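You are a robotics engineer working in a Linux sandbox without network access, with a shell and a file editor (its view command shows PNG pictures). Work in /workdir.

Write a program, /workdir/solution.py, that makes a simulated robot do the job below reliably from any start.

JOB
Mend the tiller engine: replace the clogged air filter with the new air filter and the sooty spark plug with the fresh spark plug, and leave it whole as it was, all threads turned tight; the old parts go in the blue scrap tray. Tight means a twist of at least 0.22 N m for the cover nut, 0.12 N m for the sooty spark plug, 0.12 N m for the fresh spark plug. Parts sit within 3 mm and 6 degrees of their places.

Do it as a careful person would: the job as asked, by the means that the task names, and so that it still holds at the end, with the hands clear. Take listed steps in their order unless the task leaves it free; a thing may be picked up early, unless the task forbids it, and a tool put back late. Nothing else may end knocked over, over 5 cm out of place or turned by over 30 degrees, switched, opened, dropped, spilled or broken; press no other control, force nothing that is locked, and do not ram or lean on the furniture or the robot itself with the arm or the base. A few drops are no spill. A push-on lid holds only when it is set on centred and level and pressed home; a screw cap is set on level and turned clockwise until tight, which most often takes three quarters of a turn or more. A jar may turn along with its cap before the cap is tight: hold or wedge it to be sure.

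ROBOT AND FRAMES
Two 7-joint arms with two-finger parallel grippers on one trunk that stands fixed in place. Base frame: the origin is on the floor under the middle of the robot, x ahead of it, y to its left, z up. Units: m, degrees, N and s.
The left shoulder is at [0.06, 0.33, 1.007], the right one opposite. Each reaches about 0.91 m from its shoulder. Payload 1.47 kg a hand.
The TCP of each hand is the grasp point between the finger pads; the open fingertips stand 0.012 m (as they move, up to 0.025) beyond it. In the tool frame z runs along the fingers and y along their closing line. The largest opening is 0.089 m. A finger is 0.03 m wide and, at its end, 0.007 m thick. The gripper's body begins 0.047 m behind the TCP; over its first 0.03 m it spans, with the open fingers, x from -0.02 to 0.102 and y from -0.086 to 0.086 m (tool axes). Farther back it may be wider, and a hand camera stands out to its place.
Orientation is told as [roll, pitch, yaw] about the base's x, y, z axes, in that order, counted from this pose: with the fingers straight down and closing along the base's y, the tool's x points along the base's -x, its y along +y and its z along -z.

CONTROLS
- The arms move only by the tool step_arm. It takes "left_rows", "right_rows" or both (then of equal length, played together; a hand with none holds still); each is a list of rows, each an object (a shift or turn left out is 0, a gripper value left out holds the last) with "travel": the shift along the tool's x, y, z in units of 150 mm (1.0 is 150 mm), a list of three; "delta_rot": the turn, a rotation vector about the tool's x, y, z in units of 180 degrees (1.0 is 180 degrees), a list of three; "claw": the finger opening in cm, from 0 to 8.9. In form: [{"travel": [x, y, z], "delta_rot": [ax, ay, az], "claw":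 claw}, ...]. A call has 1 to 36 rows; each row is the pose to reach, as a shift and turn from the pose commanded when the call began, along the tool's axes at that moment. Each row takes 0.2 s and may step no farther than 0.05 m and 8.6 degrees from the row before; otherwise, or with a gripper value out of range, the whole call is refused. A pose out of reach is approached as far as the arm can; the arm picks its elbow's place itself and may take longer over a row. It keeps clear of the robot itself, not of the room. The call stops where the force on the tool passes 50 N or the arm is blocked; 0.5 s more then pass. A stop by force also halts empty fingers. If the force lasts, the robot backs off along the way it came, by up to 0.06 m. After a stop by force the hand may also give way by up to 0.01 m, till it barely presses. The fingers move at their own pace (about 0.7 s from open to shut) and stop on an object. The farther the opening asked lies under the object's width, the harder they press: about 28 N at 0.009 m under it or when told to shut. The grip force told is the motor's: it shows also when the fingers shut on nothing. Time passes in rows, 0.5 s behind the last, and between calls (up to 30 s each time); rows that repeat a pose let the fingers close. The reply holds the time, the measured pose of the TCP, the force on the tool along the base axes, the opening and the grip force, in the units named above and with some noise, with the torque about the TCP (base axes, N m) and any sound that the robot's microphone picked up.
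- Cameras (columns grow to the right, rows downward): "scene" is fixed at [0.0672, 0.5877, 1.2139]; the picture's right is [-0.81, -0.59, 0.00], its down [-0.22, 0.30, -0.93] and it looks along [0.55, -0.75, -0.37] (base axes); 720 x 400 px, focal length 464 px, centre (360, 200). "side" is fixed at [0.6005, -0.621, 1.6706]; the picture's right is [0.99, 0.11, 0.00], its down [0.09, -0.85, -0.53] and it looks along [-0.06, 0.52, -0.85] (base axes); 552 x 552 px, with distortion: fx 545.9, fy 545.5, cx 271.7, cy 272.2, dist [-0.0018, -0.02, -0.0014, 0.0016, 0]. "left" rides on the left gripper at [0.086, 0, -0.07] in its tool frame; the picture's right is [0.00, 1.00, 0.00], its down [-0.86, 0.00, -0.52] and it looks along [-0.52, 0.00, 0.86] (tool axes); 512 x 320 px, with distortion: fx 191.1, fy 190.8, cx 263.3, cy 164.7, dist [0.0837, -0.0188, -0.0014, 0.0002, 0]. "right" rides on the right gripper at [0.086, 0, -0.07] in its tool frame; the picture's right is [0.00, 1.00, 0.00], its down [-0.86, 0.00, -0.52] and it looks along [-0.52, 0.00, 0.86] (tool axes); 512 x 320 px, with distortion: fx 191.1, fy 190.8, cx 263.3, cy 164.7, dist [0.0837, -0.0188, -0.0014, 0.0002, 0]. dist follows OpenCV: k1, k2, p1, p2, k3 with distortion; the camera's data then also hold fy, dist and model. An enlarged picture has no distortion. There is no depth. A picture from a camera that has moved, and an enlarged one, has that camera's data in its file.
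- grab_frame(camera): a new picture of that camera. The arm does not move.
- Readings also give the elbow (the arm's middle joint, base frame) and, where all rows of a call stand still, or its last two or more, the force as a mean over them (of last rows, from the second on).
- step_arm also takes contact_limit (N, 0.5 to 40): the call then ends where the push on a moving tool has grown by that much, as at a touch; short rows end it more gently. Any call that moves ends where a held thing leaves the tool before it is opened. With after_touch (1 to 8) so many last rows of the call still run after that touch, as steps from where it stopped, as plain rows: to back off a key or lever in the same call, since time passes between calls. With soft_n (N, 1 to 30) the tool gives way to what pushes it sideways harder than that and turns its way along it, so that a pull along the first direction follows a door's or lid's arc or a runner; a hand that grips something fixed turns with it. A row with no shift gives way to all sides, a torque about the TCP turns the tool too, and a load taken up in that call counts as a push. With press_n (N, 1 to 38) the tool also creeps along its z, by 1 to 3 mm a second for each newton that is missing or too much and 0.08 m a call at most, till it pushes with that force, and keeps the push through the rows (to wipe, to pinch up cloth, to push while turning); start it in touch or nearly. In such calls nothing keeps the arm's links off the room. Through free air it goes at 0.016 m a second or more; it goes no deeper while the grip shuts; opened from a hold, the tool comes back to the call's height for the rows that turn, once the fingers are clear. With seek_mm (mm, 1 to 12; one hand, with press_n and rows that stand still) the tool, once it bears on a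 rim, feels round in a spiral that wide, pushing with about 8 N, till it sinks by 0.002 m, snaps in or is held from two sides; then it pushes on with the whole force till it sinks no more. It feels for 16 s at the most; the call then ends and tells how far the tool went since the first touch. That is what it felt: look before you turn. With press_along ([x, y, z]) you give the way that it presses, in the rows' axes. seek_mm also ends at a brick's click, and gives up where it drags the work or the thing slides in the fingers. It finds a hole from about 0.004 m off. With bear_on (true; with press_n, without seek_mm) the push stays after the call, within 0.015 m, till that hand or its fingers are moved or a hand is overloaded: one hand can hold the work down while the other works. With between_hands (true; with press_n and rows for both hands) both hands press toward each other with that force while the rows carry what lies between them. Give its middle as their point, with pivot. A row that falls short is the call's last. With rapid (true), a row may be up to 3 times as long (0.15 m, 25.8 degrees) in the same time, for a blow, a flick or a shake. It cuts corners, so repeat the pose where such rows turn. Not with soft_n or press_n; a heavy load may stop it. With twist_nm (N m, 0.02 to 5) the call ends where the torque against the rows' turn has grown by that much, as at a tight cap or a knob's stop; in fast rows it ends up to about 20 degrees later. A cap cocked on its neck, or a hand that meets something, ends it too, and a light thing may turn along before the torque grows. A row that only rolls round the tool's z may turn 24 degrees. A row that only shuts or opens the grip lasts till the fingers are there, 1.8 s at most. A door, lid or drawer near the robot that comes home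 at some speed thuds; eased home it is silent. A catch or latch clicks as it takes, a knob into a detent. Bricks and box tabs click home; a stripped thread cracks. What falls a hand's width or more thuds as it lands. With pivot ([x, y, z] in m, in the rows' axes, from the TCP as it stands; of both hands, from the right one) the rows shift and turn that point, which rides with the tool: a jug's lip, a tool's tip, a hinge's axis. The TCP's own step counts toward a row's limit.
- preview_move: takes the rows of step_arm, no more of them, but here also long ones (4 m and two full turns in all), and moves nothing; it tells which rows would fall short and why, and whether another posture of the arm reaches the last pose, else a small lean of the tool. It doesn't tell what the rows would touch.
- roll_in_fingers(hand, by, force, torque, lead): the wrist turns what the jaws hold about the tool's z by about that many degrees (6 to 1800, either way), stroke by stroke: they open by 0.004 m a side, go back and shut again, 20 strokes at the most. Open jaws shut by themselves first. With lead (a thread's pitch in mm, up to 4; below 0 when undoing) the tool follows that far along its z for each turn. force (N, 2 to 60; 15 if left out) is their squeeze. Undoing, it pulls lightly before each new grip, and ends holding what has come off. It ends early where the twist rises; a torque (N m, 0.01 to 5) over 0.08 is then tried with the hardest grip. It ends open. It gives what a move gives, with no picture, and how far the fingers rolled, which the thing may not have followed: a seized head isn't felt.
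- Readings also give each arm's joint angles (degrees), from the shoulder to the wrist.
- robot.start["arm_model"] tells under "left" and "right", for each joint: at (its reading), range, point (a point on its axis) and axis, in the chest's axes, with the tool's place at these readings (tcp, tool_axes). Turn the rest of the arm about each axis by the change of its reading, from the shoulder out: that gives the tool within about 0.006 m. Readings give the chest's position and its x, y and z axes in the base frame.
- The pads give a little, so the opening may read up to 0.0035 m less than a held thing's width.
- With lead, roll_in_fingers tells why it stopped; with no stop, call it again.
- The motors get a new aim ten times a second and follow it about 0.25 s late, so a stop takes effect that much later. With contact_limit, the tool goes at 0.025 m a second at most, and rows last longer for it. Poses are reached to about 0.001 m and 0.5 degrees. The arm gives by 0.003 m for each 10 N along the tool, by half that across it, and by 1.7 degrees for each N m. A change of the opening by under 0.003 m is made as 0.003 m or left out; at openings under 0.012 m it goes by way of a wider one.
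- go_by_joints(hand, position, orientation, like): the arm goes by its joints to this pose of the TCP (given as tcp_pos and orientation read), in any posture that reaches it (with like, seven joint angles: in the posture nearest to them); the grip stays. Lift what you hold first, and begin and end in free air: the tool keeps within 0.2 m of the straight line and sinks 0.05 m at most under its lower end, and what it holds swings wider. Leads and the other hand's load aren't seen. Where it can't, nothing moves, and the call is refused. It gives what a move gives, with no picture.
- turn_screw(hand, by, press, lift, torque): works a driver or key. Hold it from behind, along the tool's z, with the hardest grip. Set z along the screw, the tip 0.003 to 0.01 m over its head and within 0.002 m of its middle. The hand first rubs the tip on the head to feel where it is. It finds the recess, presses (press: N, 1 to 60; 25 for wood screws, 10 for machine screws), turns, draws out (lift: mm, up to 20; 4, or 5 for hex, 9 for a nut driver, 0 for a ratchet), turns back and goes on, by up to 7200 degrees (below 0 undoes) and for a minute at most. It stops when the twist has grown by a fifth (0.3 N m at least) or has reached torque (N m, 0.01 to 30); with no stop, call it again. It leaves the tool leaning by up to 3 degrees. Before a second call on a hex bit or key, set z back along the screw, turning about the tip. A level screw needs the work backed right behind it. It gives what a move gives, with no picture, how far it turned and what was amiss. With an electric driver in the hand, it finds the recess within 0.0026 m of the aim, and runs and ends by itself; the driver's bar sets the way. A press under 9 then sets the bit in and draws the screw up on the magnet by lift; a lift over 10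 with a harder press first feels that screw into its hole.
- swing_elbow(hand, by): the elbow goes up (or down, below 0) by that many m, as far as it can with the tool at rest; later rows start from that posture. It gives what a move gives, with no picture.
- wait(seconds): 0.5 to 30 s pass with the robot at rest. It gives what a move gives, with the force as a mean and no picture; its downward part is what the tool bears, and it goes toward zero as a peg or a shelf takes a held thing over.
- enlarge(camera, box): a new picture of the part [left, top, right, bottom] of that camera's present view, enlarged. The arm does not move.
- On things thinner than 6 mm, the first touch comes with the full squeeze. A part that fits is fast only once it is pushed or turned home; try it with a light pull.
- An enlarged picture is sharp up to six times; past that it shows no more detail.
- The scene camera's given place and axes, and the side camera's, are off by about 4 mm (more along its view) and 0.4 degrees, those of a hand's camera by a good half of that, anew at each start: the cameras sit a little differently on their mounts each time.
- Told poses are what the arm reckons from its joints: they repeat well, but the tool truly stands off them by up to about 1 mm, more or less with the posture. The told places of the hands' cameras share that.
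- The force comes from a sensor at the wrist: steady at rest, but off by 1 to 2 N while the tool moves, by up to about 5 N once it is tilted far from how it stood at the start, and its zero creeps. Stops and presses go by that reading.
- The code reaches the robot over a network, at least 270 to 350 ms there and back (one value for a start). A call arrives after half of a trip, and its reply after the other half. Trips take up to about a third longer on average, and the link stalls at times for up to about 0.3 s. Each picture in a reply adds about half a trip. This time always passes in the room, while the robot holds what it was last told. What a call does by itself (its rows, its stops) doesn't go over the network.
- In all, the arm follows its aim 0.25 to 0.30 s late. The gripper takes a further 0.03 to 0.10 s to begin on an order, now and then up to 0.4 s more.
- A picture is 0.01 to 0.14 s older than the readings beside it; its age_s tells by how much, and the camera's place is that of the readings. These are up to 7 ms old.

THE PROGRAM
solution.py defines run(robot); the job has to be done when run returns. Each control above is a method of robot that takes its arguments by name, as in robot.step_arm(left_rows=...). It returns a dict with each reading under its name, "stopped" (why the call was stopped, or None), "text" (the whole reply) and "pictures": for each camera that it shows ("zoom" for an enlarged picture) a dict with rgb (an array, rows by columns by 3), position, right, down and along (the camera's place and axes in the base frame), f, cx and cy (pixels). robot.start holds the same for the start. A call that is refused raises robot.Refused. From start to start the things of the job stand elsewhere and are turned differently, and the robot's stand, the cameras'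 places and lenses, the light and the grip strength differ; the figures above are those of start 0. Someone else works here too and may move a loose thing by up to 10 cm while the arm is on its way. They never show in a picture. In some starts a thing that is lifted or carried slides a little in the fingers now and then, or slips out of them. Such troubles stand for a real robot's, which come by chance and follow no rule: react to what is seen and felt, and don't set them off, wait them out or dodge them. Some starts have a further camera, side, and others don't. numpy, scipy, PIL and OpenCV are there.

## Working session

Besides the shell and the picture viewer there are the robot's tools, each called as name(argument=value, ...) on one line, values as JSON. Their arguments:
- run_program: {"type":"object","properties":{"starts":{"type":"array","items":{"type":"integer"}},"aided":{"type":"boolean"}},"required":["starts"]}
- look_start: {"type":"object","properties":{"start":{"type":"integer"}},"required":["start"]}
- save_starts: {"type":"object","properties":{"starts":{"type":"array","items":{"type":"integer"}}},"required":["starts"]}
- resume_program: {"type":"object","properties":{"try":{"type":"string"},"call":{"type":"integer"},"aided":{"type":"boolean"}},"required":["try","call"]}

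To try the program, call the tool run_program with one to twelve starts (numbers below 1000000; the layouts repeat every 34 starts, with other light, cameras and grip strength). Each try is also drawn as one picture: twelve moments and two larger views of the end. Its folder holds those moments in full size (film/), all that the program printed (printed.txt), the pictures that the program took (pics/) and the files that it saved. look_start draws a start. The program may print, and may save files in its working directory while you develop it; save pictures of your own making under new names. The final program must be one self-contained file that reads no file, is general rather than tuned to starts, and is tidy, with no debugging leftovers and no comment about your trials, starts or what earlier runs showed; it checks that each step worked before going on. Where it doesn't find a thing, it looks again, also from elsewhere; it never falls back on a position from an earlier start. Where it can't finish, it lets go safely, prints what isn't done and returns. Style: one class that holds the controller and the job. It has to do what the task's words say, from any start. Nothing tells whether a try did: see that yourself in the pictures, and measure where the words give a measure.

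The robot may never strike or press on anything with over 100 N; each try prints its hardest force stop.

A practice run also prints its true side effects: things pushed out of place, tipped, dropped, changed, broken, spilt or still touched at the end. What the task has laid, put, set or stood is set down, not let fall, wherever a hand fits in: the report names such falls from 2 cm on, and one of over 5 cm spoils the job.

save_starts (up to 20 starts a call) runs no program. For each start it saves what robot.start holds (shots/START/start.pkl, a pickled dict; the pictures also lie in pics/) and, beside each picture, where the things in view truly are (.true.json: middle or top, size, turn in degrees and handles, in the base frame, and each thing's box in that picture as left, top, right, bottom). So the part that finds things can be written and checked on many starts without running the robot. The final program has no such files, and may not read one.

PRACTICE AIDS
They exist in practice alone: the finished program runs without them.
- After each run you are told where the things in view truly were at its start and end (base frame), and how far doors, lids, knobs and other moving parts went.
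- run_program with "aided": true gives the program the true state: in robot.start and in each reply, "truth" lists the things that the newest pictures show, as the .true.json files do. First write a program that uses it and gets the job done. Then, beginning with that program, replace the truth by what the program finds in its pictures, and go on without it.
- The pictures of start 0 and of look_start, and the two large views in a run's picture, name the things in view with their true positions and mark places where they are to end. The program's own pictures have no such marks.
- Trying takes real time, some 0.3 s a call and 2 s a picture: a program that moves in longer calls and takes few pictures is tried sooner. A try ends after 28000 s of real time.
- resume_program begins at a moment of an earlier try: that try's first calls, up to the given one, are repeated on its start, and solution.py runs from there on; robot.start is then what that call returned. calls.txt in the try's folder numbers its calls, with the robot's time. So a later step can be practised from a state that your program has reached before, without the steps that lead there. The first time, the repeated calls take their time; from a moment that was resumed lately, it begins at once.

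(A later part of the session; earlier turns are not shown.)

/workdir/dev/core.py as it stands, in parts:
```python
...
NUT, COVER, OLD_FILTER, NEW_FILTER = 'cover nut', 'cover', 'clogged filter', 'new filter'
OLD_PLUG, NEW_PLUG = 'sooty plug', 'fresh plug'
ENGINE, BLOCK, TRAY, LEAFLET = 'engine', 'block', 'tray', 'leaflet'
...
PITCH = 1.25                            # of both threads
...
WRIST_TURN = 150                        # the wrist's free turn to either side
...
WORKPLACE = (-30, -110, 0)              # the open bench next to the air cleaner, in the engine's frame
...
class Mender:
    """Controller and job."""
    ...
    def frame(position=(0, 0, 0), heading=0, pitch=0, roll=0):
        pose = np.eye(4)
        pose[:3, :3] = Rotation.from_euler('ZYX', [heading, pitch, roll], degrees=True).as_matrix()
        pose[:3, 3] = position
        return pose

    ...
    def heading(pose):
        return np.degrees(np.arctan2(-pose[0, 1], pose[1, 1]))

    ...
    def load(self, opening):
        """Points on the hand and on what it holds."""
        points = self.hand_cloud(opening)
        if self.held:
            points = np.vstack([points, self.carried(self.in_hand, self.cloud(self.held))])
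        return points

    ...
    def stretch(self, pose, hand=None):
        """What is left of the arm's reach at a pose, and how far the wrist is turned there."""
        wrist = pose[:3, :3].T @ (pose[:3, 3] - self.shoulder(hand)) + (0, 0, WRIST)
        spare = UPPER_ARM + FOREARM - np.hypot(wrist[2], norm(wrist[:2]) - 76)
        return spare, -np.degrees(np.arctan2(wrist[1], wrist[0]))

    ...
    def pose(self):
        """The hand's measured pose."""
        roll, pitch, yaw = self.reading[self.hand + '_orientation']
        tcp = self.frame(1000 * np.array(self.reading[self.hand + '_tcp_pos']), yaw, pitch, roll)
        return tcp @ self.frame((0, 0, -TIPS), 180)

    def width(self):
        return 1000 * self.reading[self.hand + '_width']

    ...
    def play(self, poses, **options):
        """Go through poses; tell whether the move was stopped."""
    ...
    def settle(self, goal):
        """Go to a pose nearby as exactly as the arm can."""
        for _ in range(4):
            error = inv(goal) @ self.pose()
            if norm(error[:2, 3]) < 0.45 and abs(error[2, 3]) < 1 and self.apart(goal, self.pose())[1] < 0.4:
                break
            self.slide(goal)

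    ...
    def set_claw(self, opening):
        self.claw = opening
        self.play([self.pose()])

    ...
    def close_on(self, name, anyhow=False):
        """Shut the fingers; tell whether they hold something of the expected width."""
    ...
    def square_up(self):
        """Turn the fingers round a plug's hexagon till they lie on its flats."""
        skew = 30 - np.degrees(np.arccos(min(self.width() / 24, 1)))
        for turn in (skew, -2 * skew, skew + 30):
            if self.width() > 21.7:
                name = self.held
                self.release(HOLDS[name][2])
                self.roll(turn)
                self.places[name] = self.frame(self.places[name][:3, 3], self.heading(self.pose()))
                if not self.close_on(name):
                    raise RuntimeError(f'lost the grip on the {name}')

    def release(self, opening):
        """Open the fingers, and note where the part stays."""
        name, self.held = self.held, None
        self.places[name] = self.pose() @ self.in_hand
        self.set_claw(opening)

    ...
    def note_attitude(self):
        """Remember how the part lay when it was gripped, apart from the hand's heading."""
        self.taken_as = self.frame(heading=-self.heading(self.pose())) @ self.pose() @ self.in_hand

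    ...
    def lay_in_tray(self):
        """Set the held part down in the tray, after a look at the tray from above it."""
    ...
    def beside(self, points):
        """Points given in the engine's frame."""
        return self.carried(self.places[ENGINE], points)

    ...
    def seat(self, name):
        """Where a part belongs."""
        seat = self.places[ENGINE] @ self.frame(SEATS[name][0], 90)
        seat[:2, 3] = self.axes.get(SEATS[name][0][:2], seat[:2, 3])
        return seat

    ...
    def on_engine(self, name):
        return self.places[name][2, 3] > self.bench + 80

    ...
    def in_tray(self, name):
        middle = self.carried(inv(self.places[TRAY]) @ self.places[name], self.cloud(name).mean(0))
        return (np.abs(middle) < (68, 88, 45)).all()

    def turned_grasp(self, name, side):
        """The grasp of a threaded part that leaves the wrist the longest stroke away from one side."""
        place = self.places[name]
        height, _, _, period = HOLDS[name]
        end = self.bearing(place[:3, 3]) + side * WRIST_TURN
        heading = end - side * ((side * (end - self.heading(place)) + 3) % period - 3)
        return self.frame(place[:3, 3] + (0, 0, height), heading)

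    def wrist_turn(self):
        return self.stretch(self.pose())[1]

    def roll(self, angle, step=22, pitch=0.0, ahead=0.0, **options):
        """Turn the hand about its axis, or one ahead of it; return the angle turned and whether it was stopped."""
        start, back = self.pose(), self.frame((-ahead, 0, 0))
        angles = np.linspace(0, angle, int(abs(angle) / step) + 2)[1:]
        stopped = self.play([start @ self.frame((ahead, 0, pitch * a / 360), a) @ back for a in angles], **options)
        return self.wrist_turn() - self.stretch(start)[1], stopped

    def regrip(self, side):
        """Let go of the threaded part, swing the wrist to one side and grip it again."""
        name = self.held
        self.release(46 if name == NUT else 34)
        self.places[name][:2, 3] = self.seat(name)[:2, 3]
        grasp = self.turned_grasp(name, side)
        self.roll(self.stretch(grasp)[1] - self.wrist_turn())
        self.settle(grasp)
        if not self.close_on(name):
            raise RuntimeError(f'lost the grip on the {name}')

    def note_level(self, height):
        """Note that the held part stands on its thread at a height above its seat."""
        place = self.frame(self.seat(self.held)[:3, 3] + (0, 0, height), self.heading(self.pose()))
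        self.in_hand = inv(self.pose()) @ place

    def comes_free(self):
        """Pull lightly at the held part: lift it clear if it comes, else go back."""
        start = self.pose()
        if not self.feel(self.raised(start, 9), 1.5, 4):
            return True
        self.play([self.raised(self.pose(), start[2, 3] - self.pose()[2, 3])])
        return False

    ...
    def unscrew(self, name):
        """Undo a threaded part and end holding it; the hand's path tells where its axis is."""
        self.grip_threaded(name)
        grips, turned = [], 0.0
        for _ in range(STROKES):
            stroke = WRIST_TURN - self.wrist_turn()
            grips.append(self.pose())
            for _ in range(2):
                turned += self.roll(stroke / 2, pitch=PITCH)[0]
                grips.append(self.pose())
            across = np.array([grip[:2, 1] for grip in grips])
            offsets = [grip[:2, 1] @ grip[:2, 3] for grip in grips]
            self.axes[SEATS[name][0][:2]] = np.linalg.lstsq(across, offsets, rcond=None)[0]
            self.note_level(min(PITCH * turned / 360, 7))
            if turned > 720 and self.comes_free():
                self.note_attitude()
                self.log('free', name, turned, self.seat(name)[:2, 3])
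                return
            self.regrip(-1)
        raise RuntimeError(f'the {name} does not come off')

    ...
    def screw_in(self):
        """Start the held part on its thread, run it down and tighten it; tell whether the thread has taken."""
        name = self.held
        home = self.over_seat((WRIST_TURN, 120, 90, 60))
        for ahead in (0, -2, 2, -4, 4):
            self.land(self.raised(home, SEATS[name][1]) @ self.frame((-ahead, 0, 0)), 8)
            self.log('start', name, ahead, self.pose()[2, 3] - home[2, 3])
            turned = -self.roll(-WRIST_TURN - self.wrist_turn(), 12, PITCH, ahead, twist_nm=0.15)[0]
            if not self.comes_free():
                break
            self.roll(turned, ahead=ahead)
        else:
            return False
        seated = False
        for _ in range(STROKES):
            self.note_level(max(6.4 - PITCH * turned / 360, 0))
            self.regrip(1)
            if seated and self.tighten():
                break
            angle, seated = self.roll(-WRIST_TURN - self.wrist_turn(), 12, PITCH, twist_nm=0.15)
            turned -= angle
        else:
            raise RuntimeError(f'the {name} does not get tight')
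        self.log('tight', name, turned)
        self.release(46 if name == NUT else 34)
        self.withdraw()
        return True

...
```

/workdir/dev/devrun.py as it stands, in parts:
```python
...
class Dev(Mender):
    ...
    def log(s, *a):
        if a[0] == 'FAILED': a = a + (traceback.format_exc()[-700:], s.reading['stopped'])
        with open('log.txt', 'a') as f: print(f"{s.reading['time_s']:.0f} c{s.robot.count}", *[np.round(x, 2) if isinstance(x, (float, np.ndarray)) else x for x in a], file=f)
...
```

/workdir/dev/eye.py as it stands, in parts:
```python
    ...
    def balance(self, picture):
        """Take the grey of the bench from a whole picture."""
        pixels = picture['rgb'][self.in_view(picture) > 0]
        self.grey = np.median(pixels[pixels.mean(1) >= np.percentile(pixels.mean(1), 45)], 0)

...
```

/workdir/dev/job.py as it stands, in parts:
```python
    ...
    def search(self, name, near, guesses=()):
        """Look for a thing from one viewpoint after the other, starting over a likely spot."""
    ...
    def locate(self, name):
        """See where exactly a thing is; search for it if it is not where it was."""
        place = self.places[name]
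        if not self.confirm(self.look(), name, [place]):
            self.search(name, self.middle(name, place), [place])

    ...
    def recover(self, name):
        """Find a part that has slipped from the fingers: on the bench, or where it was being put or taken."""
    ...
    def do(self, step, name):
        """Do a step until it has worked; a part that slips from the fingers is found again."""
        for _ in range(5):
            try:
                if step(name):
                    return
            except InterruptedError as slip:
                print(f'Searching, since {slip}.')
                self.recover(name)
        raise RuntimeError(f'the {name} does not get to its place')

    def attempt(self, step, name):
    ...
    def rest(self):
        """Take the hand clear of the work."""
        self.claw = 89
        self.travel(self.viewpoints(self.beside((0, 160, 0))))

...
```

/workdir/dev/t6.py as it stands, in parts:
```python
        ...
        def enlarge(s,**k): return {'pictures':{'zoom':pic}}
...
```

```bash
cd /workdir/runs/045_start156; sed -n '290,375p' calls.txt | cut -c1-120 | awk '{printf "%s %s %s | ", $1,$2,$4} END {print ""}'; python - <<'E'
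from PIL import Image
a=Image.open('film/10_675s.png'); b=Image.open('film/11_714s.png'); print(a.size,b.size)
E
```

```text
290 494.9 step_arm | 291 495.9 step_arm | 292 497.4 step_arm | 293 501.4 step_arm | 294 502.8 step_arm | 295 505.5 step_arm | 296 506.5 step_arm | 297 507.5 step_arm | 298 508.6 step_arm | 299 509.6 step_arm | 300 511.0 step_arm | 301 515.0 step_arm | 302 516.2 step_arm | 303 518.8 step_arm | 304 519.8 step_arm | 305 520.8 step_arm | 306 521.9 step_arm | 307 522.9 step_arm | 308 524.3 step_arm | 309 528.3 step_arm | 310 529.5 step_arm | 311 532.1 step_arm | 312 533.1 step_arm | 313 534.1 step_arm | 314 535.2 step_arm | 315 536.6 step_arm | 316 540.8 step_arm | 317 542.0 step_arm | 318 544.6 step_arm | 319 545.6 step_arm | 320 546.6 step_arm | 321 547.7 step_arm | 322 549.1 step_arm | 323 552.9 step_arm | 324 554.1 step_arm | 325 556.7 step_arm | 326 557.8 step_arm | 327 558.8 step_arm | 328 560.7 step_arm | 329 565.1 step_arm | 330 566.6 step_arm | 331 569.2 step_arm | 332 570.6 step_arm | 333 572.6 step_arm | 334 573.6 step_arm | 335 574.6 step_arm | 336 575.6 step_arm | 337 576.6 step_arm | 338 577.7 step_arm | 339 578.7 step_arm | 340 580.1 step_arm | 341 581.3 step_arm | 342 581.8 preview_move | 343 586.4 step_arm | 344 586.7 grab_frame | 345 587.1 enlarge | 346 587.6 preview_move | 347 588.7 step_arm | 348 589.7 step_arm | 349 590.7 step_arm | 350 591.7 step_arm | 351 592.7 step_arm | 352 595.3 step_arm | 353 596.8 step_arm | 354 599.0 step_arm | 355 601.2 step_arm | 356 602.4 step_arm | 357 606.0 step_arm | 358 607.0 step_arm | 359 608.0 step_arm | 360 609.1 step_arm | 361 610.1 step_arm | 362 611.3 step_arm | 363 613.5 step_arm | 364 615.7 step_arm | 365 617.4 step_arm | 366 621.0 step_arm | 367 622.0 step_arm | 368 623.0 step_arm | 369 624.2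 step_arm | 370 626.4 step_arm | 371 628.6 step_arm | 372 630.2 step_arm | 373 631.2 step_arm | 374 632.4 step_arm | 375 636.0 step_arm | 
(640, 400) (640, 400)
```

View /workdir/runs/045_start156/film/11_714s.png

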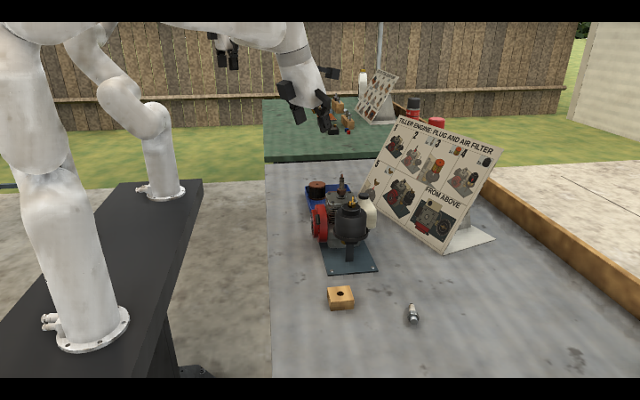

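```bash
cd /workdir/dev; cat build.py; echo ------; cat m_x.py | head -80; echo ------; cat m_block.py | head -60; ls ../runs | tail -15; nproc; uptime
```

```text
import sys,re
d='/workdir/dev/'
s=''.join(open(d+f).read() for f in ('core.py','eye.py','job.py'))
if sys.argv[1]=='final':
    s=''.join(l for l in s.splitlines(True) if not re.match(r'\s*(self\.log\(|self\.parts = )',l))
    s+='\n\ndef run(robot):\n    Mender(robot).work()\n'
else:
    s+=open(d+'devrun.py').read()+(open(d+sys.argv[2]).read() if len(sys.argv)>2 else 'def MAIN(m): m.work()\n')
open('/workdir/solution.py','w').write(s)
compile(s,'solution.py','exec'); print(len(s.splitlines()),'lines')
------
def MAIN(m):
    import glob
    t = m.robot.start['time_s']
    for run, call, look in (('040_start311', 165, 170), ('040_start316', 310, 315), ('040_start315', 208, 210)):
        rows = [l.split() for l in open(f'/workdir/runs/{run}/calls.txt')]
        if abs(float(rows[call - 1][1]) - t) < 0.6: break
    L = pickle.load(open(f'/workdir/runs/{run}/looks.pkl', 'rb'))
    vars(m).update([l for l in L if l['call'] == look][0]['state']); m.held = None; m.places.pop(OLD_FILTER, None)
    print(run)
    if run.endswith('315'):
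        m.unflip(); print(m.reading['right_joint angles'], m.reading['stopped'], m.pose()[:3, 3])
    else:
        m.recover(COVER); print(m.lean(m.places[COVER]))
    if run.endswith('311'): m.do(m.put_aside, COVER)
    else: m.do(m.fit, COVER)
------
def MAIN(m):
    m.survey()
    old = Dev.log
    def log(s, *a):
        if a[0] == 'level':
            s.settle(s.pose()); pic = s.look(); P = s.pose() @ s.in_hand
            Mender.examine(s, pic, NEW_PLUG, P)
            t = s.robot.truth['fresh spark plug']; T = s.backed(s.frame(np.array(t['centre']) * 1000, t['yaw'], 0, t['tilt']), -32.25)
            stud = np.array(s.robot.truth['cover nut']['centre']) * 1000
            Rh = s.pose()[:3, :3]; b = stud + (-50, -138, 0) - s.places[BLOCK][:3, 3]; b[2] = 0
            old(s, 'LEVEL centre', Rh.T @ (np.array(t['centre']) * 1000 - s.carried(P, (0, 0, 32.25))), 'tip', Rh.T @ (T - P)[:3, 3], 'block', Rh.T @ b, 'tilt', t['tilt'], 'h', round(s.heading(s.pose())), 'inhand', s.in_hand[:3, 3])
        elif a[0] == 'block': old(s, 'hop', s.pose()[:3, :3].T @ np.array(a[1]), a[2])
        else: old(s, *a)
    Dev.log = log
    Dev.screw_in = lambda s: s.log('would screw')
    try: m.do(lambda n: m.fit(n) or True, NEW_PLUG)
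    except KeyError: pass
    print('ok')
042_start315
043_start311
044_start316
045_start152
045_start153
045_start154
045_start155
045_start156
045_start157
045_start158
045_start159
045_start160
045_start161
045_start162
045_start163
2
 14:41:47 up 21:14,  0 users,  load average: 0.00, 0.16, 0.60
```

```bash
cd /workdir; ls runs/045_start156/pics | tr '\n' ' '; echo; ls shots | tr '\n' ' '; echo; python - <<'E'
import json,glob
s=156%34
print(s)
for f in sorted(glob.glob(f'shots/{s}/pics/*.true.json'))[:2]:
    d=json.load(open(f))
    print(f)
    for t in (d if isinstance(d,list) else d.get('things',d)):
        print('  ',str(t)[:230])
E
```

```text
000_left.json 000_left.png 000_right.json 000_right.png 000_scene.json 000_scene.png 000_side.json 000_side.png 008_right.json 008_right.png 009_right.json 009_right.png 010_zoom.json 010_zoom.png 012_right.json 012_right.png 013_zoom.json 013_zoom.png 017_right.json 017_right.png 018_zoom.json 018_zoom.png 022_right.json 022_right.png 023_zoom.json 023_zoom.png 034_right.json 034_right.png 035_zoom.json 035_zoom.png 037_right.json 037_right.png 038_zoom.json 038_zoom.png 041_right.json 041_right.png 042_zoom.json 042_zoom.png 046_right.json 046_right.png 048_zoom.json 048_zoom.png 168_right.json 168_right.png 169_zoom.json 169_zoom.png 172_right.json 172_right.png 173_zoom.json 173_zoom.png 192_right.json 192_right.png 193_zoom.json 193_zoom.png 197_right.json 197_right.png 198_zoom.json 198_zoom.png 212_right.json 212_right.png 213_zoom.json 213_zoom.png 214_zoom.json 214_zoom.png 218_right.json 218_right.png 219_zoom.json 219_zoom.png 228_right.json 228_right.png 229_zoom.json 229_zoom.png 240_right.json 240_right.png 241_zoom.json 241_zoom.png 244_right.json 244_right.png 245_zoom.json 245_zoom.png 261_right.json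 261_right.png 262_zoom.json 262_zoom.png 265_right.json 265_right.png 266_zoom.json 266_zoom.png 283_right.json 283_right.png 284_zoom.json 284_zoom.png 287_right.json 287_right.png 289_zoom.json 289_zoom.png 390_right.json 390_right.png 391_zoom.json 391_zoom.png 
0 1 10 11 12 13 14 15 16 17 18 19 2 20 21 22 23 24 25 26 27 28 29 3 30 31 32 33 4 5 6 7 8 9 
20
shots/20/pics/000_left.true.json
   {'name': 'new air filter', 'centre': [0.569, -0.447, 0.764], 'size': [0.056, 0.055, 0.048], 'yaw': -48.0, 'tilt': 0, 'foot_top_z': [0.74, 0.788], 'box': [31, 153, 76, 183]}
   {'name': 'air cleaner cover', 'centre': [0.6, -0.182, 0.865], 'size': [0.074, 0.074, 0.067], 'yaw': -90.0, 'tilt': 0, 'foot_top_z': [0.832, 0.899], 'box': [123, 182, 169, 221]}
   {'name': 'fresh spark plug', 'centre': [0.687, -0.382, 0.749], 'size': [0.024, 0.021, 0.064], 'yaw': 164.0, 'tilt': 98, 'foot_top_z': [0.734, 0.764], 'box': [91, 194, 120, 202]}
   {'name': 'cover nut', 'centre': [0.6, -0.182, 0.909], 'size': [0.038, 0.018, 0.02], 'yaw': -90.0, 'tilt': 0, 'foot_top_z': [0.899, 0.919], 'box': [122, 211, 143, 222]}
   {'name': 'sooty spark plug', 'centre': [0.6, -0.062, 0.895], 'size': [0.024, 0.021, 0.064], 'yaw': -90.0, 'tilt': 0, 'foot_top_z': [0.863, 0.927], 'box': [190, 201, 203, 224]}
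   {'name': 'blue scrap tray', 'top': [0.61, 0.17, 0.744], 'size': [0.176, 0.136], 'yaw': -90.0}
shots/20/pics/000_right.true.json
   {'name': 'new air filter', 'centre': [0.569, -0.447, 0.764], 'size': [0.056, 0.055, 0.048], 'yaw': -48.0, 'tilt': 0, 'foot_top_z': [0.74, 0.788], 'box': [177, 166, 202, 190]}
   {'name': 'air cleaner cover', 'centre': [0.6, -0.182, 0.865], 'size': [0.074, 0.074, 0.067], 'yaw': -90.0, 'tilt': 0, 'foot_top_z': [0.832, 0.899], 'box': [266, 191, 294, 225]}
   {'name': 'fresh spark plug', 'centre': [0.687, -0.382, 0.749], 'size': [0.024, 0.021, 0.064], 'yaw': 164.0, 'tilt': 98, 'foot_top_z': [0.734, 0.764], 'box': [207, 200, 227, 207]}
   {'name': 'cover nut', 'centre': [0.6, -0.182, 0.909], 'size': [0.038, 0.018, 0.02], 'yaw': -90.0, 'tilt': 0, 'foot_top_z': [0.899, 0.919], 'box': [273, 217, 289, 226]}
   {'name': 'sooty spark plug', 'centre': [0.6, -0.062, 0.895], 'size': [0.024, 0.021, 0.064], 'yaw': -90.0, 'tilt': 0, 'foot_top_z': [0.863, 0.927], 'box': [321, 209, 331, 227]}
   {'name': 'blue scrap tray', 'top': [0.61, 0.17, 0.744], 'size': [0.176, 0.136], 'yaw': -90.0}
```

```bash
cd /workdir/dev; cat devrun.py; sed -n 1,175p eye.py | grep -n "def " ; python - <<'E'
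import json
d=json.load(open('/workdir/runs/045_start156/pics/390_right.json'))
print({k:v for k,v in d.items() if k!='rgb'})
E
cat /workdir/runs/045_start156/calls.txt | head -3
```

```text
import json, traceback, os, pickle, re
TRUE = {NUT: 'cover nut', COVER: 'air cleaner cover', OLD_FILTER: 'clogged air filter', NEW_FILTER: 'new air filter',
        OLD_PLUG: 'sooty spark plug', NEW_PLUG: 'fresh spark plug', TRAY: 'blue scrap tray'}
class Watchdog:
    def __init__(s, robot, calls=2000, seconds=3000):
        s.robot, s.count, s.calls, s.start, s.Refused = robot, 0, calls, robot.start, robot.Refused
        s.until = robot.start['time_s'] + seconds; s.now = 0; s.truth = {}; s.zoom = None
        for t in robot.start.get('truth') or []: s.truth[t['name']] = t
    def __getattr__(s, name):
        def call(**kw):
            s.count += 1
            if s.count > s.calls or s.now > s.until: raise KeyboardInterrupt('watchdog')
            rep = getattr(s.robot, name)(**kw); s.now = rep.get('time_s') or s.now
            for t in rep.get('truth') or []: s.truth[t['name']] = t
            F = max([float(norm(rep.get(h + '_wrist_force') or [0])) for h in ('left', 'right')])
            if F > 22 or (rep.get('stopped') and not ({'contact_limit', 'twist_nm', 'seek_mm'} & set(kw))) or re.search(r'thud|crack|50 N', rep.get('text') or ''):
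                with open('log.txt', 'a') as f: print(f'{s.now:.0f} c{s.count} FORCE', round(F), rep.get('stopped'), re.findall(r'[^.\n]*(?:thud|crack)[^.\n]*', rep['text']), [k for k in kw if 'rows' not in k], [fr.name for fr in traceback.extract_stack()[-6:-1]], file=f)
            if name == 'enlarge': s.zoom = rep['pictures']['zoom']
            if name == 'preview_move' and 'every row is in reach' not in rep['text']:
                with open('log.txt', 'a') as f: print('   preview:', rep['text'][:200], file=f)
            return rep
        return call
class Dev(Mender):
    looks = []
    def log(s, *a):
        if a[0] == 'FAILED': a = a + (traceback.format_exc()[-700:], s.reading['stopped'])
        with open('log.txt', 'a') as f: print(f"{s.reading['time_s']:.0f} c{s.robot.count}", *[np.round(x, 2) if isinstance(x, (float, np.ndarray)) else x for x in a], file=f)
    def examine(s, picture, name, guess):
        score, pose = super().examine(picture, name, guess)
        t = s.robot.truth.get(TRUE.get(name)); m = s.middle(name, pose)
        err = (np.array(t.get('centre') or t['top']) * 1000 - m)[:2] if t else None
        s.log('  see', name, score, 'at', m.round(), 'h', round(s.heading(pose)) if pose[2, 2] > 0.8 else s.lean(pose).round(), 'shift', round(float(norm((m - s.middle(name, guess))[:2])), 1), *(['err', err.round(1), 'yaw', t['yaw'], 'tilt', t.get('tilt')] if t else []))
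        s.looks.append(dict(call=s.robot.count, name=name, guess=guess, pose=pose, score=score, truth=t, hand=s.pose(), width=s.width(), zoom={k: v for k, v in s.robot.zoom.items() if k != 'rgb'},
                            state={k: (dict(v) if isinstance(v, dict) else np.copy(v) if isinstance(v, np.ndarray) else v) for k, v in vars(s).items() if k not in ('robot', 'reading')}))
        pickle.dump(s.looks, open('looks.pkl', 'wb'))
        return score, pose
    def candidates(s, picture, name, spots, spacing):
        found = super().candidates(picture, name, spots, spacing)
        s.log(' cand', name, [round(f[0], 2) for f in found]); return found
    def do(s, step, name):
        s.nstep = getattr(s, 'nstep', -1) + 1
        pickle.dump({k: v for k, v in vars(s).items() if k not in ('robot', 'reading')}, open(f'state{s.nstep}.pkl', 'wb'))
        s.log('step', s.nstep, name); super().do(step, name)
    def gauge_engine(s):
        super().gauge_engine(); s.log('engine', s.hand, s.places[ENGINE][:3, 3], s.heading(s.places[ENGINE]))
def run(robot):
    m = Dev(Watchdog(robot))
    try:
        MAIN(m); m.log('END')
    except BaseException as e:
        m.log('FAILED', 'crash'); print('CRASH', repr(e)[:150])
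5:    def camera(picture):
9:    def view_axes(picture):
12:    def project(self, picture, points):
22:    def corners(kind, low, high):
33:    def outlines(self, picture, solids, pose):
39:    def in_view(self, picture, sought=None, above=0):
56:    def balance(self, picture):
61:    def study(self, picture, name, pose):
83:    def sketch(self, picture, name, pose):
104:    def match(self, picture, maps, name, pose, radius):
117:    def middle(self, name, pose):
121:    def turned(self, name, pose, angle):
126:    def recognise(self, picture, name, guesses, radius):
130:        def best(poses, within):
139:    def headings(self, name, pose):
144:    def resting_pose(self, name, spot, tilt, heading, spin=0):
150:    def rests(self, name, spot):
156:    def settled(self, name, pose):
162:    def candidates(self, picture, name, spots, spacing):
{'position': [0.6006, -0.1468, 1.0255], 'right': [-0.9999, -0.0131, -0.0005], 'down': [-0.0115, 0.8563, 0.5164], 'along': [-0.0063, 0.5164, -0.8564], 'f': 191.1, 'cx': 263.3, 'cy': 164.7, 'fy': 190.8, 'dist': [0.0837, -0.0188, -0.0014, 0.0002, 0], 'model': 'radial', 'age_s': 0.049}
1 8.5 s step_arm
2 11.7 s step_arm
3 13.9 s step_arm
```

```bash
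cd /workdir/dev; python - <<'E'
s=open('core.py').read()
assert s.count("raise RuntimeError(f'lost the grip on the {name}')")==2
s=s.replace("raise RuntimeError(f'lost the grip on the {name}')","raise InterruptedError(f'the {name} is not felt between the fingers')")
open('core.py','w').write(s)
E
cat > m_156.py <<'E'
def MAIN(m):
    r = m.robot.start
    print(r['text'][:900])
    m.hand = 'right'; m.bench = 740.0
    m.places = {ENGINE: m.frame((600, -182, 740))}
    m.places.update({n: m.seat(n) for n in (COVER, NUT, NEW_FILTER)})
    m.places[TRAY] = m.frame((610, 170, 740)); m.places[BLOCK] = m.frame((550, -320, 740))
    def tell(tag):
        p = m.pose(); rep = m.robot.grab_frame(camera='right'); t = m.robot.truth.get('sooty spark plug')
        print(tag, 'hand', p[:3, 3].round(1), 'h', round(m.heading(p)), 'w', round(m.width(), 1), m.reading['right_wrist_force'], m.reading['stopped'], '| plug', t and (t['centre'], t['yaw'], t['tilt']))
        m.robot.enlarge(camera='right', box=[180, 60, 346, 164 + 60])
    tell('after pull')
    m.held, m.claw = OLD_PLUG, 0
    start = m.pose().copy(); start[2, 3] = 740 + 123 + 13 + 7.2
    m.in_hand = inv(start) @ m.frame(m.seat(OLD_PLUG)[:3, 3] + (0, 0, 7), m.heading(start))
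    m.axes[(0, 120)] = m.pose()[:2, 3]
    try:
        m.play([start]); tell('back')
        m.release(34); tell('released')
        name = OLD_PLUG
        m.places[name][:2, 3] = m.seat(name)[:2, 3]
        grasp = m.turned_grasp(name, -1)
        m.roll(m.stretch(grasp)[1] - m.wrist_turn()); m.settle(grasp); tell('swung')
        m.set_claw(0); tell('shut')
        m.set_claw(34); tell('open')
    except InterruptedError as e:
        print('slip', e)
    m.robot.grab_frame(camera='side' if 'side' in r['pictures'] else 'scene')
E
python build.py dev m_156.py
```

```text
1562 lines
```

resume_program(try="045_start156", call=412, aided=true)

```text
start 156: the program ran to its end; ended at 715 s after 21 calls; force stops 0; side effects: none; picture: runs/046_start156/film.png
truly, at the start (base frame, m): new air filter middle [0.569, -0.447, 0.764], turned -48.0 degrees; air cleaner cover middle [0.6, -0.182, 0.865], turned -90.0 degrees; fresh spark plug middle [0.687, -0.382, 0.749], turned 164.0 degrees; cover nut middle [0.6, -0.182, 0.909], turned -90.0 degrees; sooty spark plug middle [0.6, -0.062, 0.895], turned -90.0 degrees; blue scrap tray top [0.61, 0.17, 0.744], turned -90.0 degrees
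truly, at the end (base frame, m): new air filter middle [0.599, -0.183, 0.856], turned -20.0 degrees; air cleaner cover middle [0.599, -0.182, 0.865], turned -90.0 degrees; fresh spark plug middle [0.687, -0.382, 0.749], turned 164.0 degrees; cover nut middle [0.6, -0.182, 0.909], turned -115.0 degrees; clogged air filter middle [0.574, 0.222, 0.768], turned -44.0 degrees; sooty spark plug middle [0.6, -0.062, 0.901], turned 175.0 degrees; blue scrap tray top [0.61, 0.17, 0.744], turned -90.0 degrees; scrap tray middle [0.61, 0.17, 0.755], turned -90.0 degrees; leaflet middle [0.868, 0.047, 0.873], turned -72.0 degrees
time_s: 696.6
left_tcp_pos: [0.3012, 0.4498, 1.152]
left_orientation: [0.0, 0.3, -153.4]
left_wrist_force: [-0.2, -0.7, 0.0]
left_moment: [0.09, -0.03, 0.02]
left_width: 0.0889
left_grasp_force: 0.1
left_joint angles: [1.7, -39.7, -16.0, 118.6, -10.4, 99.6, 14.1]
left_elbow: [-0.0881, 0.349, 1.2651]
right_tcp_pos: [0.6, -0.0621, 0.9179]
right_orientation: [0.2, -0.2, -3.9]
right_wrist_force: [-0.2, 0.3, -0.9]
right_moment: [-0.02, -0.03, 0.01]
right_width: 0.0133
right_grasp_force: 27.4
right_joint angles: [-4.2, 33.9, 40.3, 86.9, -22.9, 67.5, -136.0]
right_elbow: [0.258, -0.3101, 1.2279]
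right joints allow a turn about the tool's z of: [330.0, -50.0]
chest position: [0.0001, -0.0001, 1.007]
chest axes: [[1.0, 0.0, 0.0], [0.0, 1.0, 0.0], [0.0, 0.0, 1.0]]
stopped in row 7 (right hand): the force on the tool changed by as much as was asked; the commanded pose now lies on the row's line, as
after pull hand [600.1 -62.  892.9] h 176 w 13.3 [-0.2, 0.3, -0.9] stopped in row 7 (right hand): the force on the tool changed by as much as was asked; the commanded pose now lies on the row's line, as far along as the tool got | plug ([0.6, -0.062, 0.901], 175.0, 0)
back hand [600.  -61.9 892.8] h 176 w 13.3 [-5.8, -3.5, 13.3] None | plug ([0.6, -0.062, 0.901], 175.0, 0)
released hand [600.1 -62.  892.9] h 176 w 33.6 [-0.3, 0.3, -0.5] None | plug ([0.6, -0.062, 0.901], 175.0, 0)
swung hand [600.1 -62.1 893.2] h -124 w 33.6 [0.0, 0.4, -0.4] None | plug ([0.6, -0.062, 0.901], 175.0, 0)
shut hand [599.6 -61.8 893. ] h -124 w 13.3 [-1.7, 0.7, -0.3] None | plug ([0.6, -0.062, 0.901], 175.0, 0)
open hand [599.9 -62.1 893.1] h -124 w 33.6 [0.0, 0.1, -0.5] None | plug ([0.6, -0.062, 0.901], 175.0, 0)
```

```bash
cd /workdir/dev; python - <<'E'
s=open('core.py').read()
old=s[s.index("    def regrip(self, side):"):s.index("    def comes_free(self):")]
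new='''    def on_thread(self, height):
        """The pose of the held part when it stands on its thread at a height above its seat."""
        return self.frame(self.seat(self.held)[:3, 3] + (0, 0, height), self.heading(self.pose()))

    def regrip(self, side, height):
        """Let go of the threaded part, swing the wrist to one side and grip the part again at its height."""
        name, place = self.held, self.on_thread(height)
        self.release(46 if name == NUT else 34)
        self.places[name] = place
        grasp = self.turned_grasp(name, side)
        self.roll(self.stretch(grasp)[1] - self.wrist_turn())
        self.settle(grasp)
        if not self.close_on(name):
            raise InterruptedError(f'the {name} is not felt between the fingers')

'''
s=s.replace(old,new)
a="""            self.note_level(min(PITCH * turned / 360, 7))
"""
b="""            height = min(PITCH * turned / 360, 7)
            self.in_hand = inv(self.pose()) @ self.on_thread(height)
"""
assert s.count(a)==1; s=s.replace(a,b)
assert s.count("self.regrip(-1)")==1; s=s.replace("self.regrip(-1)","self.regrip(-1, height)")
a="""            self.note_level(max(6.4 - PITCH * turned / 360, 0))
            self.regrip(1)
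"""
b="""            self.regrip(1, max(6.4 - PITCH * turned / 360, 0))
"""
assert s.count(a)==1; s=s.replace(a,b)
assert 'note_level' not in s
open('core.py','w').write(s)
E
grep -n note_level job.py eye.py; diff core.py core_045.py
cat > m_156.py <<'E'
def MAIN(m):
    r = m.robot.start
    m.hand = 'right'; m.bench = 740.0
    m.places = {ENGINE: m.frame((600, -182, 740))}
    m.places.update({n: m.seat(n) for n in (COVER, NUT, NEW_FILTER)})
    m.places[TRAY] = m.frame((610, 170, 740)); m.places[BLOCK] = m.frame((550, -320, 740))
    m.places[OLD_FILTER] = m.frame((574, 222, 744))
    m.places[LEAFLET] = m.frame((830, 40, 740), 18)
    m.balance(m.robot.grab_frame(camera='right')['pictures']['right'])
    m.held, m.claw = OLD_PLUG, 0
    start = m.pose().copy(); start[2, 3] = 740 + 123 + 13 + 7.2
    m.in_hand = inv(start) @ m.frame(m.seat(OLD_PLUG)[:3, 3] + (0, 0, 7), m.heading(start))
    m.axes[(0, 120)] = m.pose()[:2, 3]
    m.play([start])
    if MODE == 'direct':
        m.regrip(-1, 7); print('regripped', m.width(), m.pose()[:3, 3])
        m.roll(WRIST_TURN - m.wrist_turn(), pitch=PITCH)
        m.in_hand = inv(m.pose()) @ m.on_thread(7)
        print('free', m.comes_free(), m.width()); m.note_attitude()
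        m.lay_in_tray(); m.locate(OLD_PLUG); print('in tray', m.in_tray(OLD_PLUG))
    else:
        try:
            m.regrip(-1, 17)
        except InterruptedError as e:
            print(e); m.recover(OLD_PLUG); print('found', m.places[OLD_PLUG][:3, 3], m.on_engine(OLD_PLUG))
            m.do(m.scrap, OLD_PLUG); print('in tray', m.in_tray(OLD_PLUG))
    m.rest()
MODE = 'direct'
E
python build.py dev m_156.py
```

```text
597c597
<                     raise InterruptedError(f'the {name} is not felt between the fingers')
---
>                     raise RuntimeError(f'lost the grip on the {name}')
820,826c820,822
<     def on_thread(self, height):
<         """The pose of the held part when it stands on its thread at a height above its seat."""
<         return self.frame(self.seat(self.held)[:3, 3] + (0, 0, height), self.heading(self.pose()))
< 
<     def regrip(self, side, height):
<         """Let go of the threaded part, swing the wrist to one side and grip the part again at its height."""
<         name, place = self.held, self.on_thread(height)
---
>     def regrip(self, side):
>         """Let go of the threaded part, swing the wrist to one side and grip it again."""
>         name = self.held
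828c824
<         self.places[name] = place
---
>         self.places[name][:2, 3] = self.seat(name)[:2, 3]
833c829,834
<             raise InterruptedError(f'the {name} is not felt between the fingers')
---
>             raise RuntimeError(f'lost the grip on the {name}')
> 
>     def note_level(self, height):
>         """Note that the held part stands on its thread at a height above its seat."""
>         place = self.frame(self.seat(self.held)[:3, 3] + (0, 0, height), self.heading(self.pose()))
>         self.in_hand = inv(self.pose()) @ place
874,875c875
<             height = min(PITCH * turned / 360, 7)
<             self.in_hand = inv(self.pose()) @ self.on_thread(height)
---
>             self.note_level(min(PITCH * turned / 360, 7))
880c880
<             self.regrip(-1, height)
---
>             self.regrip(-1)
914c914,915
<             self.regrip(1, max(6.4 - PITCH * turned / 360, 0))
---
>             self.note_level(max(6.4 - PITCH * turned / 360, 0))
>             self.regrip(1)
1561 lines
```

resume_program(try="045_start156", call=412)

```text
start 156: the program ran to its end; ended at 739 s after 24 calls; force stops 0; side effects: none; picture: runs/047_start156/film.png
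truly, at the start (base frame, m): new air filter middle [0.569, -0.447, 0.764], turned -48.0 degrees; air cleaner cover middle [0.6, -0.182, 0.865], turned -90.0 degrees; fresh spark plug middle [0.687, -0.382, 0.749], turned 164.0 degrees; cover nut middle [0.6, -0.182, 0.909], turned -90.0 degrees; sooty spark plug middle [0.6, -0.062, 0.895], turned -90.0 degrees; blue scrap tray top [0.61, 0.17, 0.744], turned -90.0 degrees
truly, at the end (base frame, m): air cleaner cover middle [0.599, -0.182, 0.865], turned -90.0 degrees; fresh spark plug middle [0.687, -0.382, 0.749], turned 164.0 degrees; cover nut middle [0.6, -0.182, 0.909], turned -115.0 degrees; clogged air filter middle [0.574, 0.222, 0.768], turned -44.0 degrees; sooty spark plug middle [0.615, 0.152, 0.753], turned -63.0 degrees; blue scrap tray top [0.61, 0.17, 0.744], turned -90.0 degrees; scrap tray middle [0.61, 0.17, 0.755], turned -90.0 degrees; leaflet middle [0.868, 0.047, 0.873], turned -72.0 degrees
regripped 20.6 [599.5637839  -61.87566379 883.20003808]
free False 20.6
in tray True
```

```bash
cd /workdir/dev; cat ../runs/047_start156/log.txt; cat ../runs/047_start156/calls.txt | tail -26 | awk '{printf "%s %s %s | ", $1,$2,$4} END {print ""}'
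python - <<'E'
s=open('m_156.py').read()
s=s.replace("    m.play([start])\n","""    m.play([start])
    play = m.play
    def told(poses, **kw):
        try: return play(poses, **kw)
        finally:
            if poses and m.held: m.log('   play', len(poses), kw, m.pose()[:3, 3], round(m.heading(m.pose())), round(m.width(), 1), m.reading['right_wrist_force'], m.reading['right_moment'], (m.reading['stopped'] or '')[:60])
    m.play = told
""")
s=s.replace("""        m.roll(WRIST_TURN - m.wrist_turn(), pitch=PITCH)
        m.in_hand = inv(m.pose()) @ m.on_thread(7)
        print('free', m.comes_free(), m.width()); m.note_attitude()
""","""        for _ in range(5):
            stroke = WRIST_TURN - m.wrist_turn()
            for _ in range(2): m.roll(stroke / 2, pitch=PITCH)
            m.in_hand = inv(m.pose()) @ m.on_thread(7)
            free = m.comes_free(); print('free', free, m.width())
            if free: break
            m.regrip(-1, 7)
        m.note_attitude()
""")
open('m_156.py','w').write(s)
E
python build.py dev m_156.py
```

```text
704 c5   shut 20.6
718 c12    rests [(0.98, 0, 0)]
718 c12   see tray 0.98 at [611. 168. 754.] h -1 shift 2.2
733 c22    rests [(0.48, 0, 0), (1.7, 98, -140), (0.84, 98, 39), (0.83, 98, 39), (1.7, 98, -140)]
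733 c22   see sooty plug 1.7 at [617. 152. 750.] h [  98. -140.] shift 17.2
739 c24 END
411 694.0 step_arm | 412 696.6 step_arm | 413 696.9 grab_frame | 414 698.0 step_arm | 415 699.7 step_arm | 416 703.3 step_arm | 417 704.5 step_arm | 418 708.1 step_arm | 419 709.6 step_arm | 420 710.6 step_arm | 421 712.6 preview_move | 422 718.2 step_arm | 423 718.5 grab_frame | 424 718.9 enlarge | 425 721.3 preview_move | 426 722.3 step_arm | 427 725.7 step_arm | 428 726.7 step_arm | 429 727.8 step_arm | 430 730.4 step_arm | 431 731.6 step_arm | 432 733.0 step_arm | 433 733.3 grab_frame | 434 733.8 enlarge | 435 735.0 preview_move | 436 738.7 step_arm | 
1572 lines
```

resume_program(try="045_start156", call=412)

```text
start 156: the program ran to its end; ended at 734 s after 20 calls; force stops 0; side effects: te plug old is still touched; picture: runs/048_start156/film.png
truly, at the start (base frame, m): new air filter middle [0.569, -0.447, 0.764], turned -48.0 degrees; air cleaner cover middle [0.6, -0.182, 0.865], turned -90.0 degrees; fresh spark plug middle [0.687, -0.382, 0.749], turned 164.0 degrees; cover nut middle [0.6, -0.182, 0.909], turned -90.0 degrees; sooty spark plug middle [0.6, -0.062, 0.895], turned -90.0 degrees; blue scrap tray top [0.61, 0.17, 0.744], turned -90.0 degrees
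truly, at the end (base frame, m): air cleaner cover middle [0.599, -0.182, 0.865], turned -90.0 degrees; fresh spark plug middle [0.687, -0.382, 0.749], turned 164.0 degrees; cover nut middle [0.6, -0.182, 0.909], turned -115.0 degrees; clogged air filter middle [0.574, 0.222, 0.768], turned -44.0 degrees; sooty spark plug middle [0.625, 0.168, 0.822], turned -26.0 degrees; blue scrap tray top [0.61, 0.17, 0.744], turned -90.0 degrees; scrap tray middle [0.61, 0.17, 0.755], turned -90.0 degrees; leaflet middle [0.868, 0.047, 0.873], turned -72.0 degrees
regripped 20.6 [599.5637839  -61.87566379 883.20003808]
free False 20.6
free True 20.6
CRASH AttributeError("Can't get local object 'MAIN.<locals>.told'")
```

```bash
cd /workdir/dev; cat ../runs/048_start156/log.txt | cut -c1-220
```

```text
704 c5   shut 20.6
707 c6    play 7 {} [600.54 -61.28 883.2 ] 26 24.1 [0.2, 0.5, -0.6] [-0.03, 0.03, -0.19] 
709 c7    play 7 {} [599.69 -61.76 884.  ] 177 20.6 [-2.0, -0.6, 0.5] [-0.05, 0.1, 0.0] 
710 c8    play 7 {'contact_limit': 4} [600.04 -61.82 884.3 ] 176 20.6 [0.0, 0.3, -0.3] [-0.05, 0.01, 0.01] stopped in row 3 (right hand): the force on the tool changed
711 c9    play 1 {} [599.73 -61.76 884.  ] 176 20.6 [0.1, 0.3, -0.2] [-0.05, 0.0, 0.01] 
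718 c13   shut 20.6
721 c14    play 7 {} [599.28 -61.66 882.9 ] 27 20.6 [0.0, 0.6, -0.2] [-0.09, 0.0, 0.01] 
723 c15    play 7 {} [599.89 -62.06 883.4 ] 177 20.6 [0.0, 0.2, -0.4] [-0.03, 0.01, 0.01] 
725 c16    play 7 {'contact_limit': 4} [600.09 -61.36 893.2 ] 177 20.6 [-0.1, 0.1, -0.8] [-0.01, -0.01, 0.01] 
733 c18    play 24 {} [635.02 176.57 809.45] 42 20.6 [0.6, 0.3, -1.8] [0.07, -0.04, 0.04] 
733 c20    rests [(0.97, 0, 0)]
733 c20   see tray 0.97 at [611. 168. 754.] h -1 shift 2.2
733 c20 FAILED crash in MAIN
    m.lay_in_tray(); m.locate(OLD_PLUG); print('in tray', m.in_tray(OLD_PLUG))
    ~~~~~~~~~~~~~^^
  File "solution.py", line 759, in lay_in_tray
    self.locate(TRAY)
    ~~~~~~~~~~~^^^^^^
  File "solution.py", line 1254, in locate
    if not self.confirm(self.look(), name, [place]):
           ~~~~~~~~~~~~^^^^^^^^^^^^^^^^^^^^^^^^^^^^
  File "solution.py", line 1208, in confirm
    score, pose = self.examine(picture, name, guess)
                  ~~~~~~~~~~~~^^^^^^^^^^^^^^^^^^^^^^
  File "solution.py", line 1517, in examine
    pickle.dump(s.looks, open('looks.pkl', 'wb'))
    ~~~~~~~~~~~^^^^^^^^^^^^^^^^^^^^^^^^^^^^^^^^^^
AttributeError: Can't get local object 'MAIN.<locals>.told'
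 None
```

```bash
cd /workdir/dev; python - <<'E'
s=open('m_156.py').read()
s=s.replace("    m.play = told\n","    type(m).play = lambda self, poses, **kw: told(poses, **kw)\n")
s=s.replace("MODE = 'direct'","MODE = 'fallback'")
s=s.replace("    m.rest()\n","""    m.search(BLOCK, m.beside(WORKPLACE)); m.search(NEW_PLUG, m.beside(WORKPLACE))
    regrip = Mender.regrip; count = [0]
    def faulty(self, side, height):
        count[0] += side > 0
        if count[0] == 2 and side > 0: height += 12
        return regrip(self, side, height)
    type(m).regrip = faulty
    m.do(m.fit, NEW_PLUG)
    m.rest()
""")
open('m_156.py','w').write(s)
E
python build.py dev m_156.py
```

```text
1580 lines
```

resume_program(try="045_start156", call=412)

```text
start 156: the program ran to its end; ended at 1170 s after 283 calls; force stops 0; side effects: none; picture: runs/049_start156/film.png
truly, at the start (base frame, m): new air filter middle [0.569, -0.447, 0.764], turned -48.0 degrees; air cleaner cover middle [0.6, -0.182, 0.865], turned -90.0 degrees; fresh spark plug middle [0.687, -0.382, 0.749], turned 164.0 degrees; cover nut middle [0.6, -0.182, 0.909], turned -90.0 degrees; sooty spark plug middle [0.6, -0.062, 0.895], turned -90.0 degrees; blue scrap tray top [0.61, 0.17, 0.744], turned -90.0 degrees
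truly, at the end (base frame, m): air cleaner cover middle [0.599, -0.182, 0.865], turned -90.0 degrees; fresh spark plug middle [0.6, -0.062, 0.895], turned 175.0 degrees; cover nut middle [0.6, -0.182, 0.909], turned -115.0 degrees; clogged air filter middle [0.574, 0.222, 0.768], turned -44.0 degrees; sooty spark plug middle [0.616, 0.153, 0.753], turned -18.0 degrees; blue scrap tray top [0.61, 0.17, 0.744], turned -90.0 degrees; scrap tray middle [0.61, 0.17, 0.755], turned -90.0 degrees; leaflet middle [0.868, 0.047, 0.873], turned -72.0 degrees
the sooty plug is not felt between the fingers
found [601.98407254 -62.15657279 863.        ] True
in tray True
Searching, since the fresh plug has slipped from the fingers.
Searching, since the fresh plug is not felt between the fingers.
```

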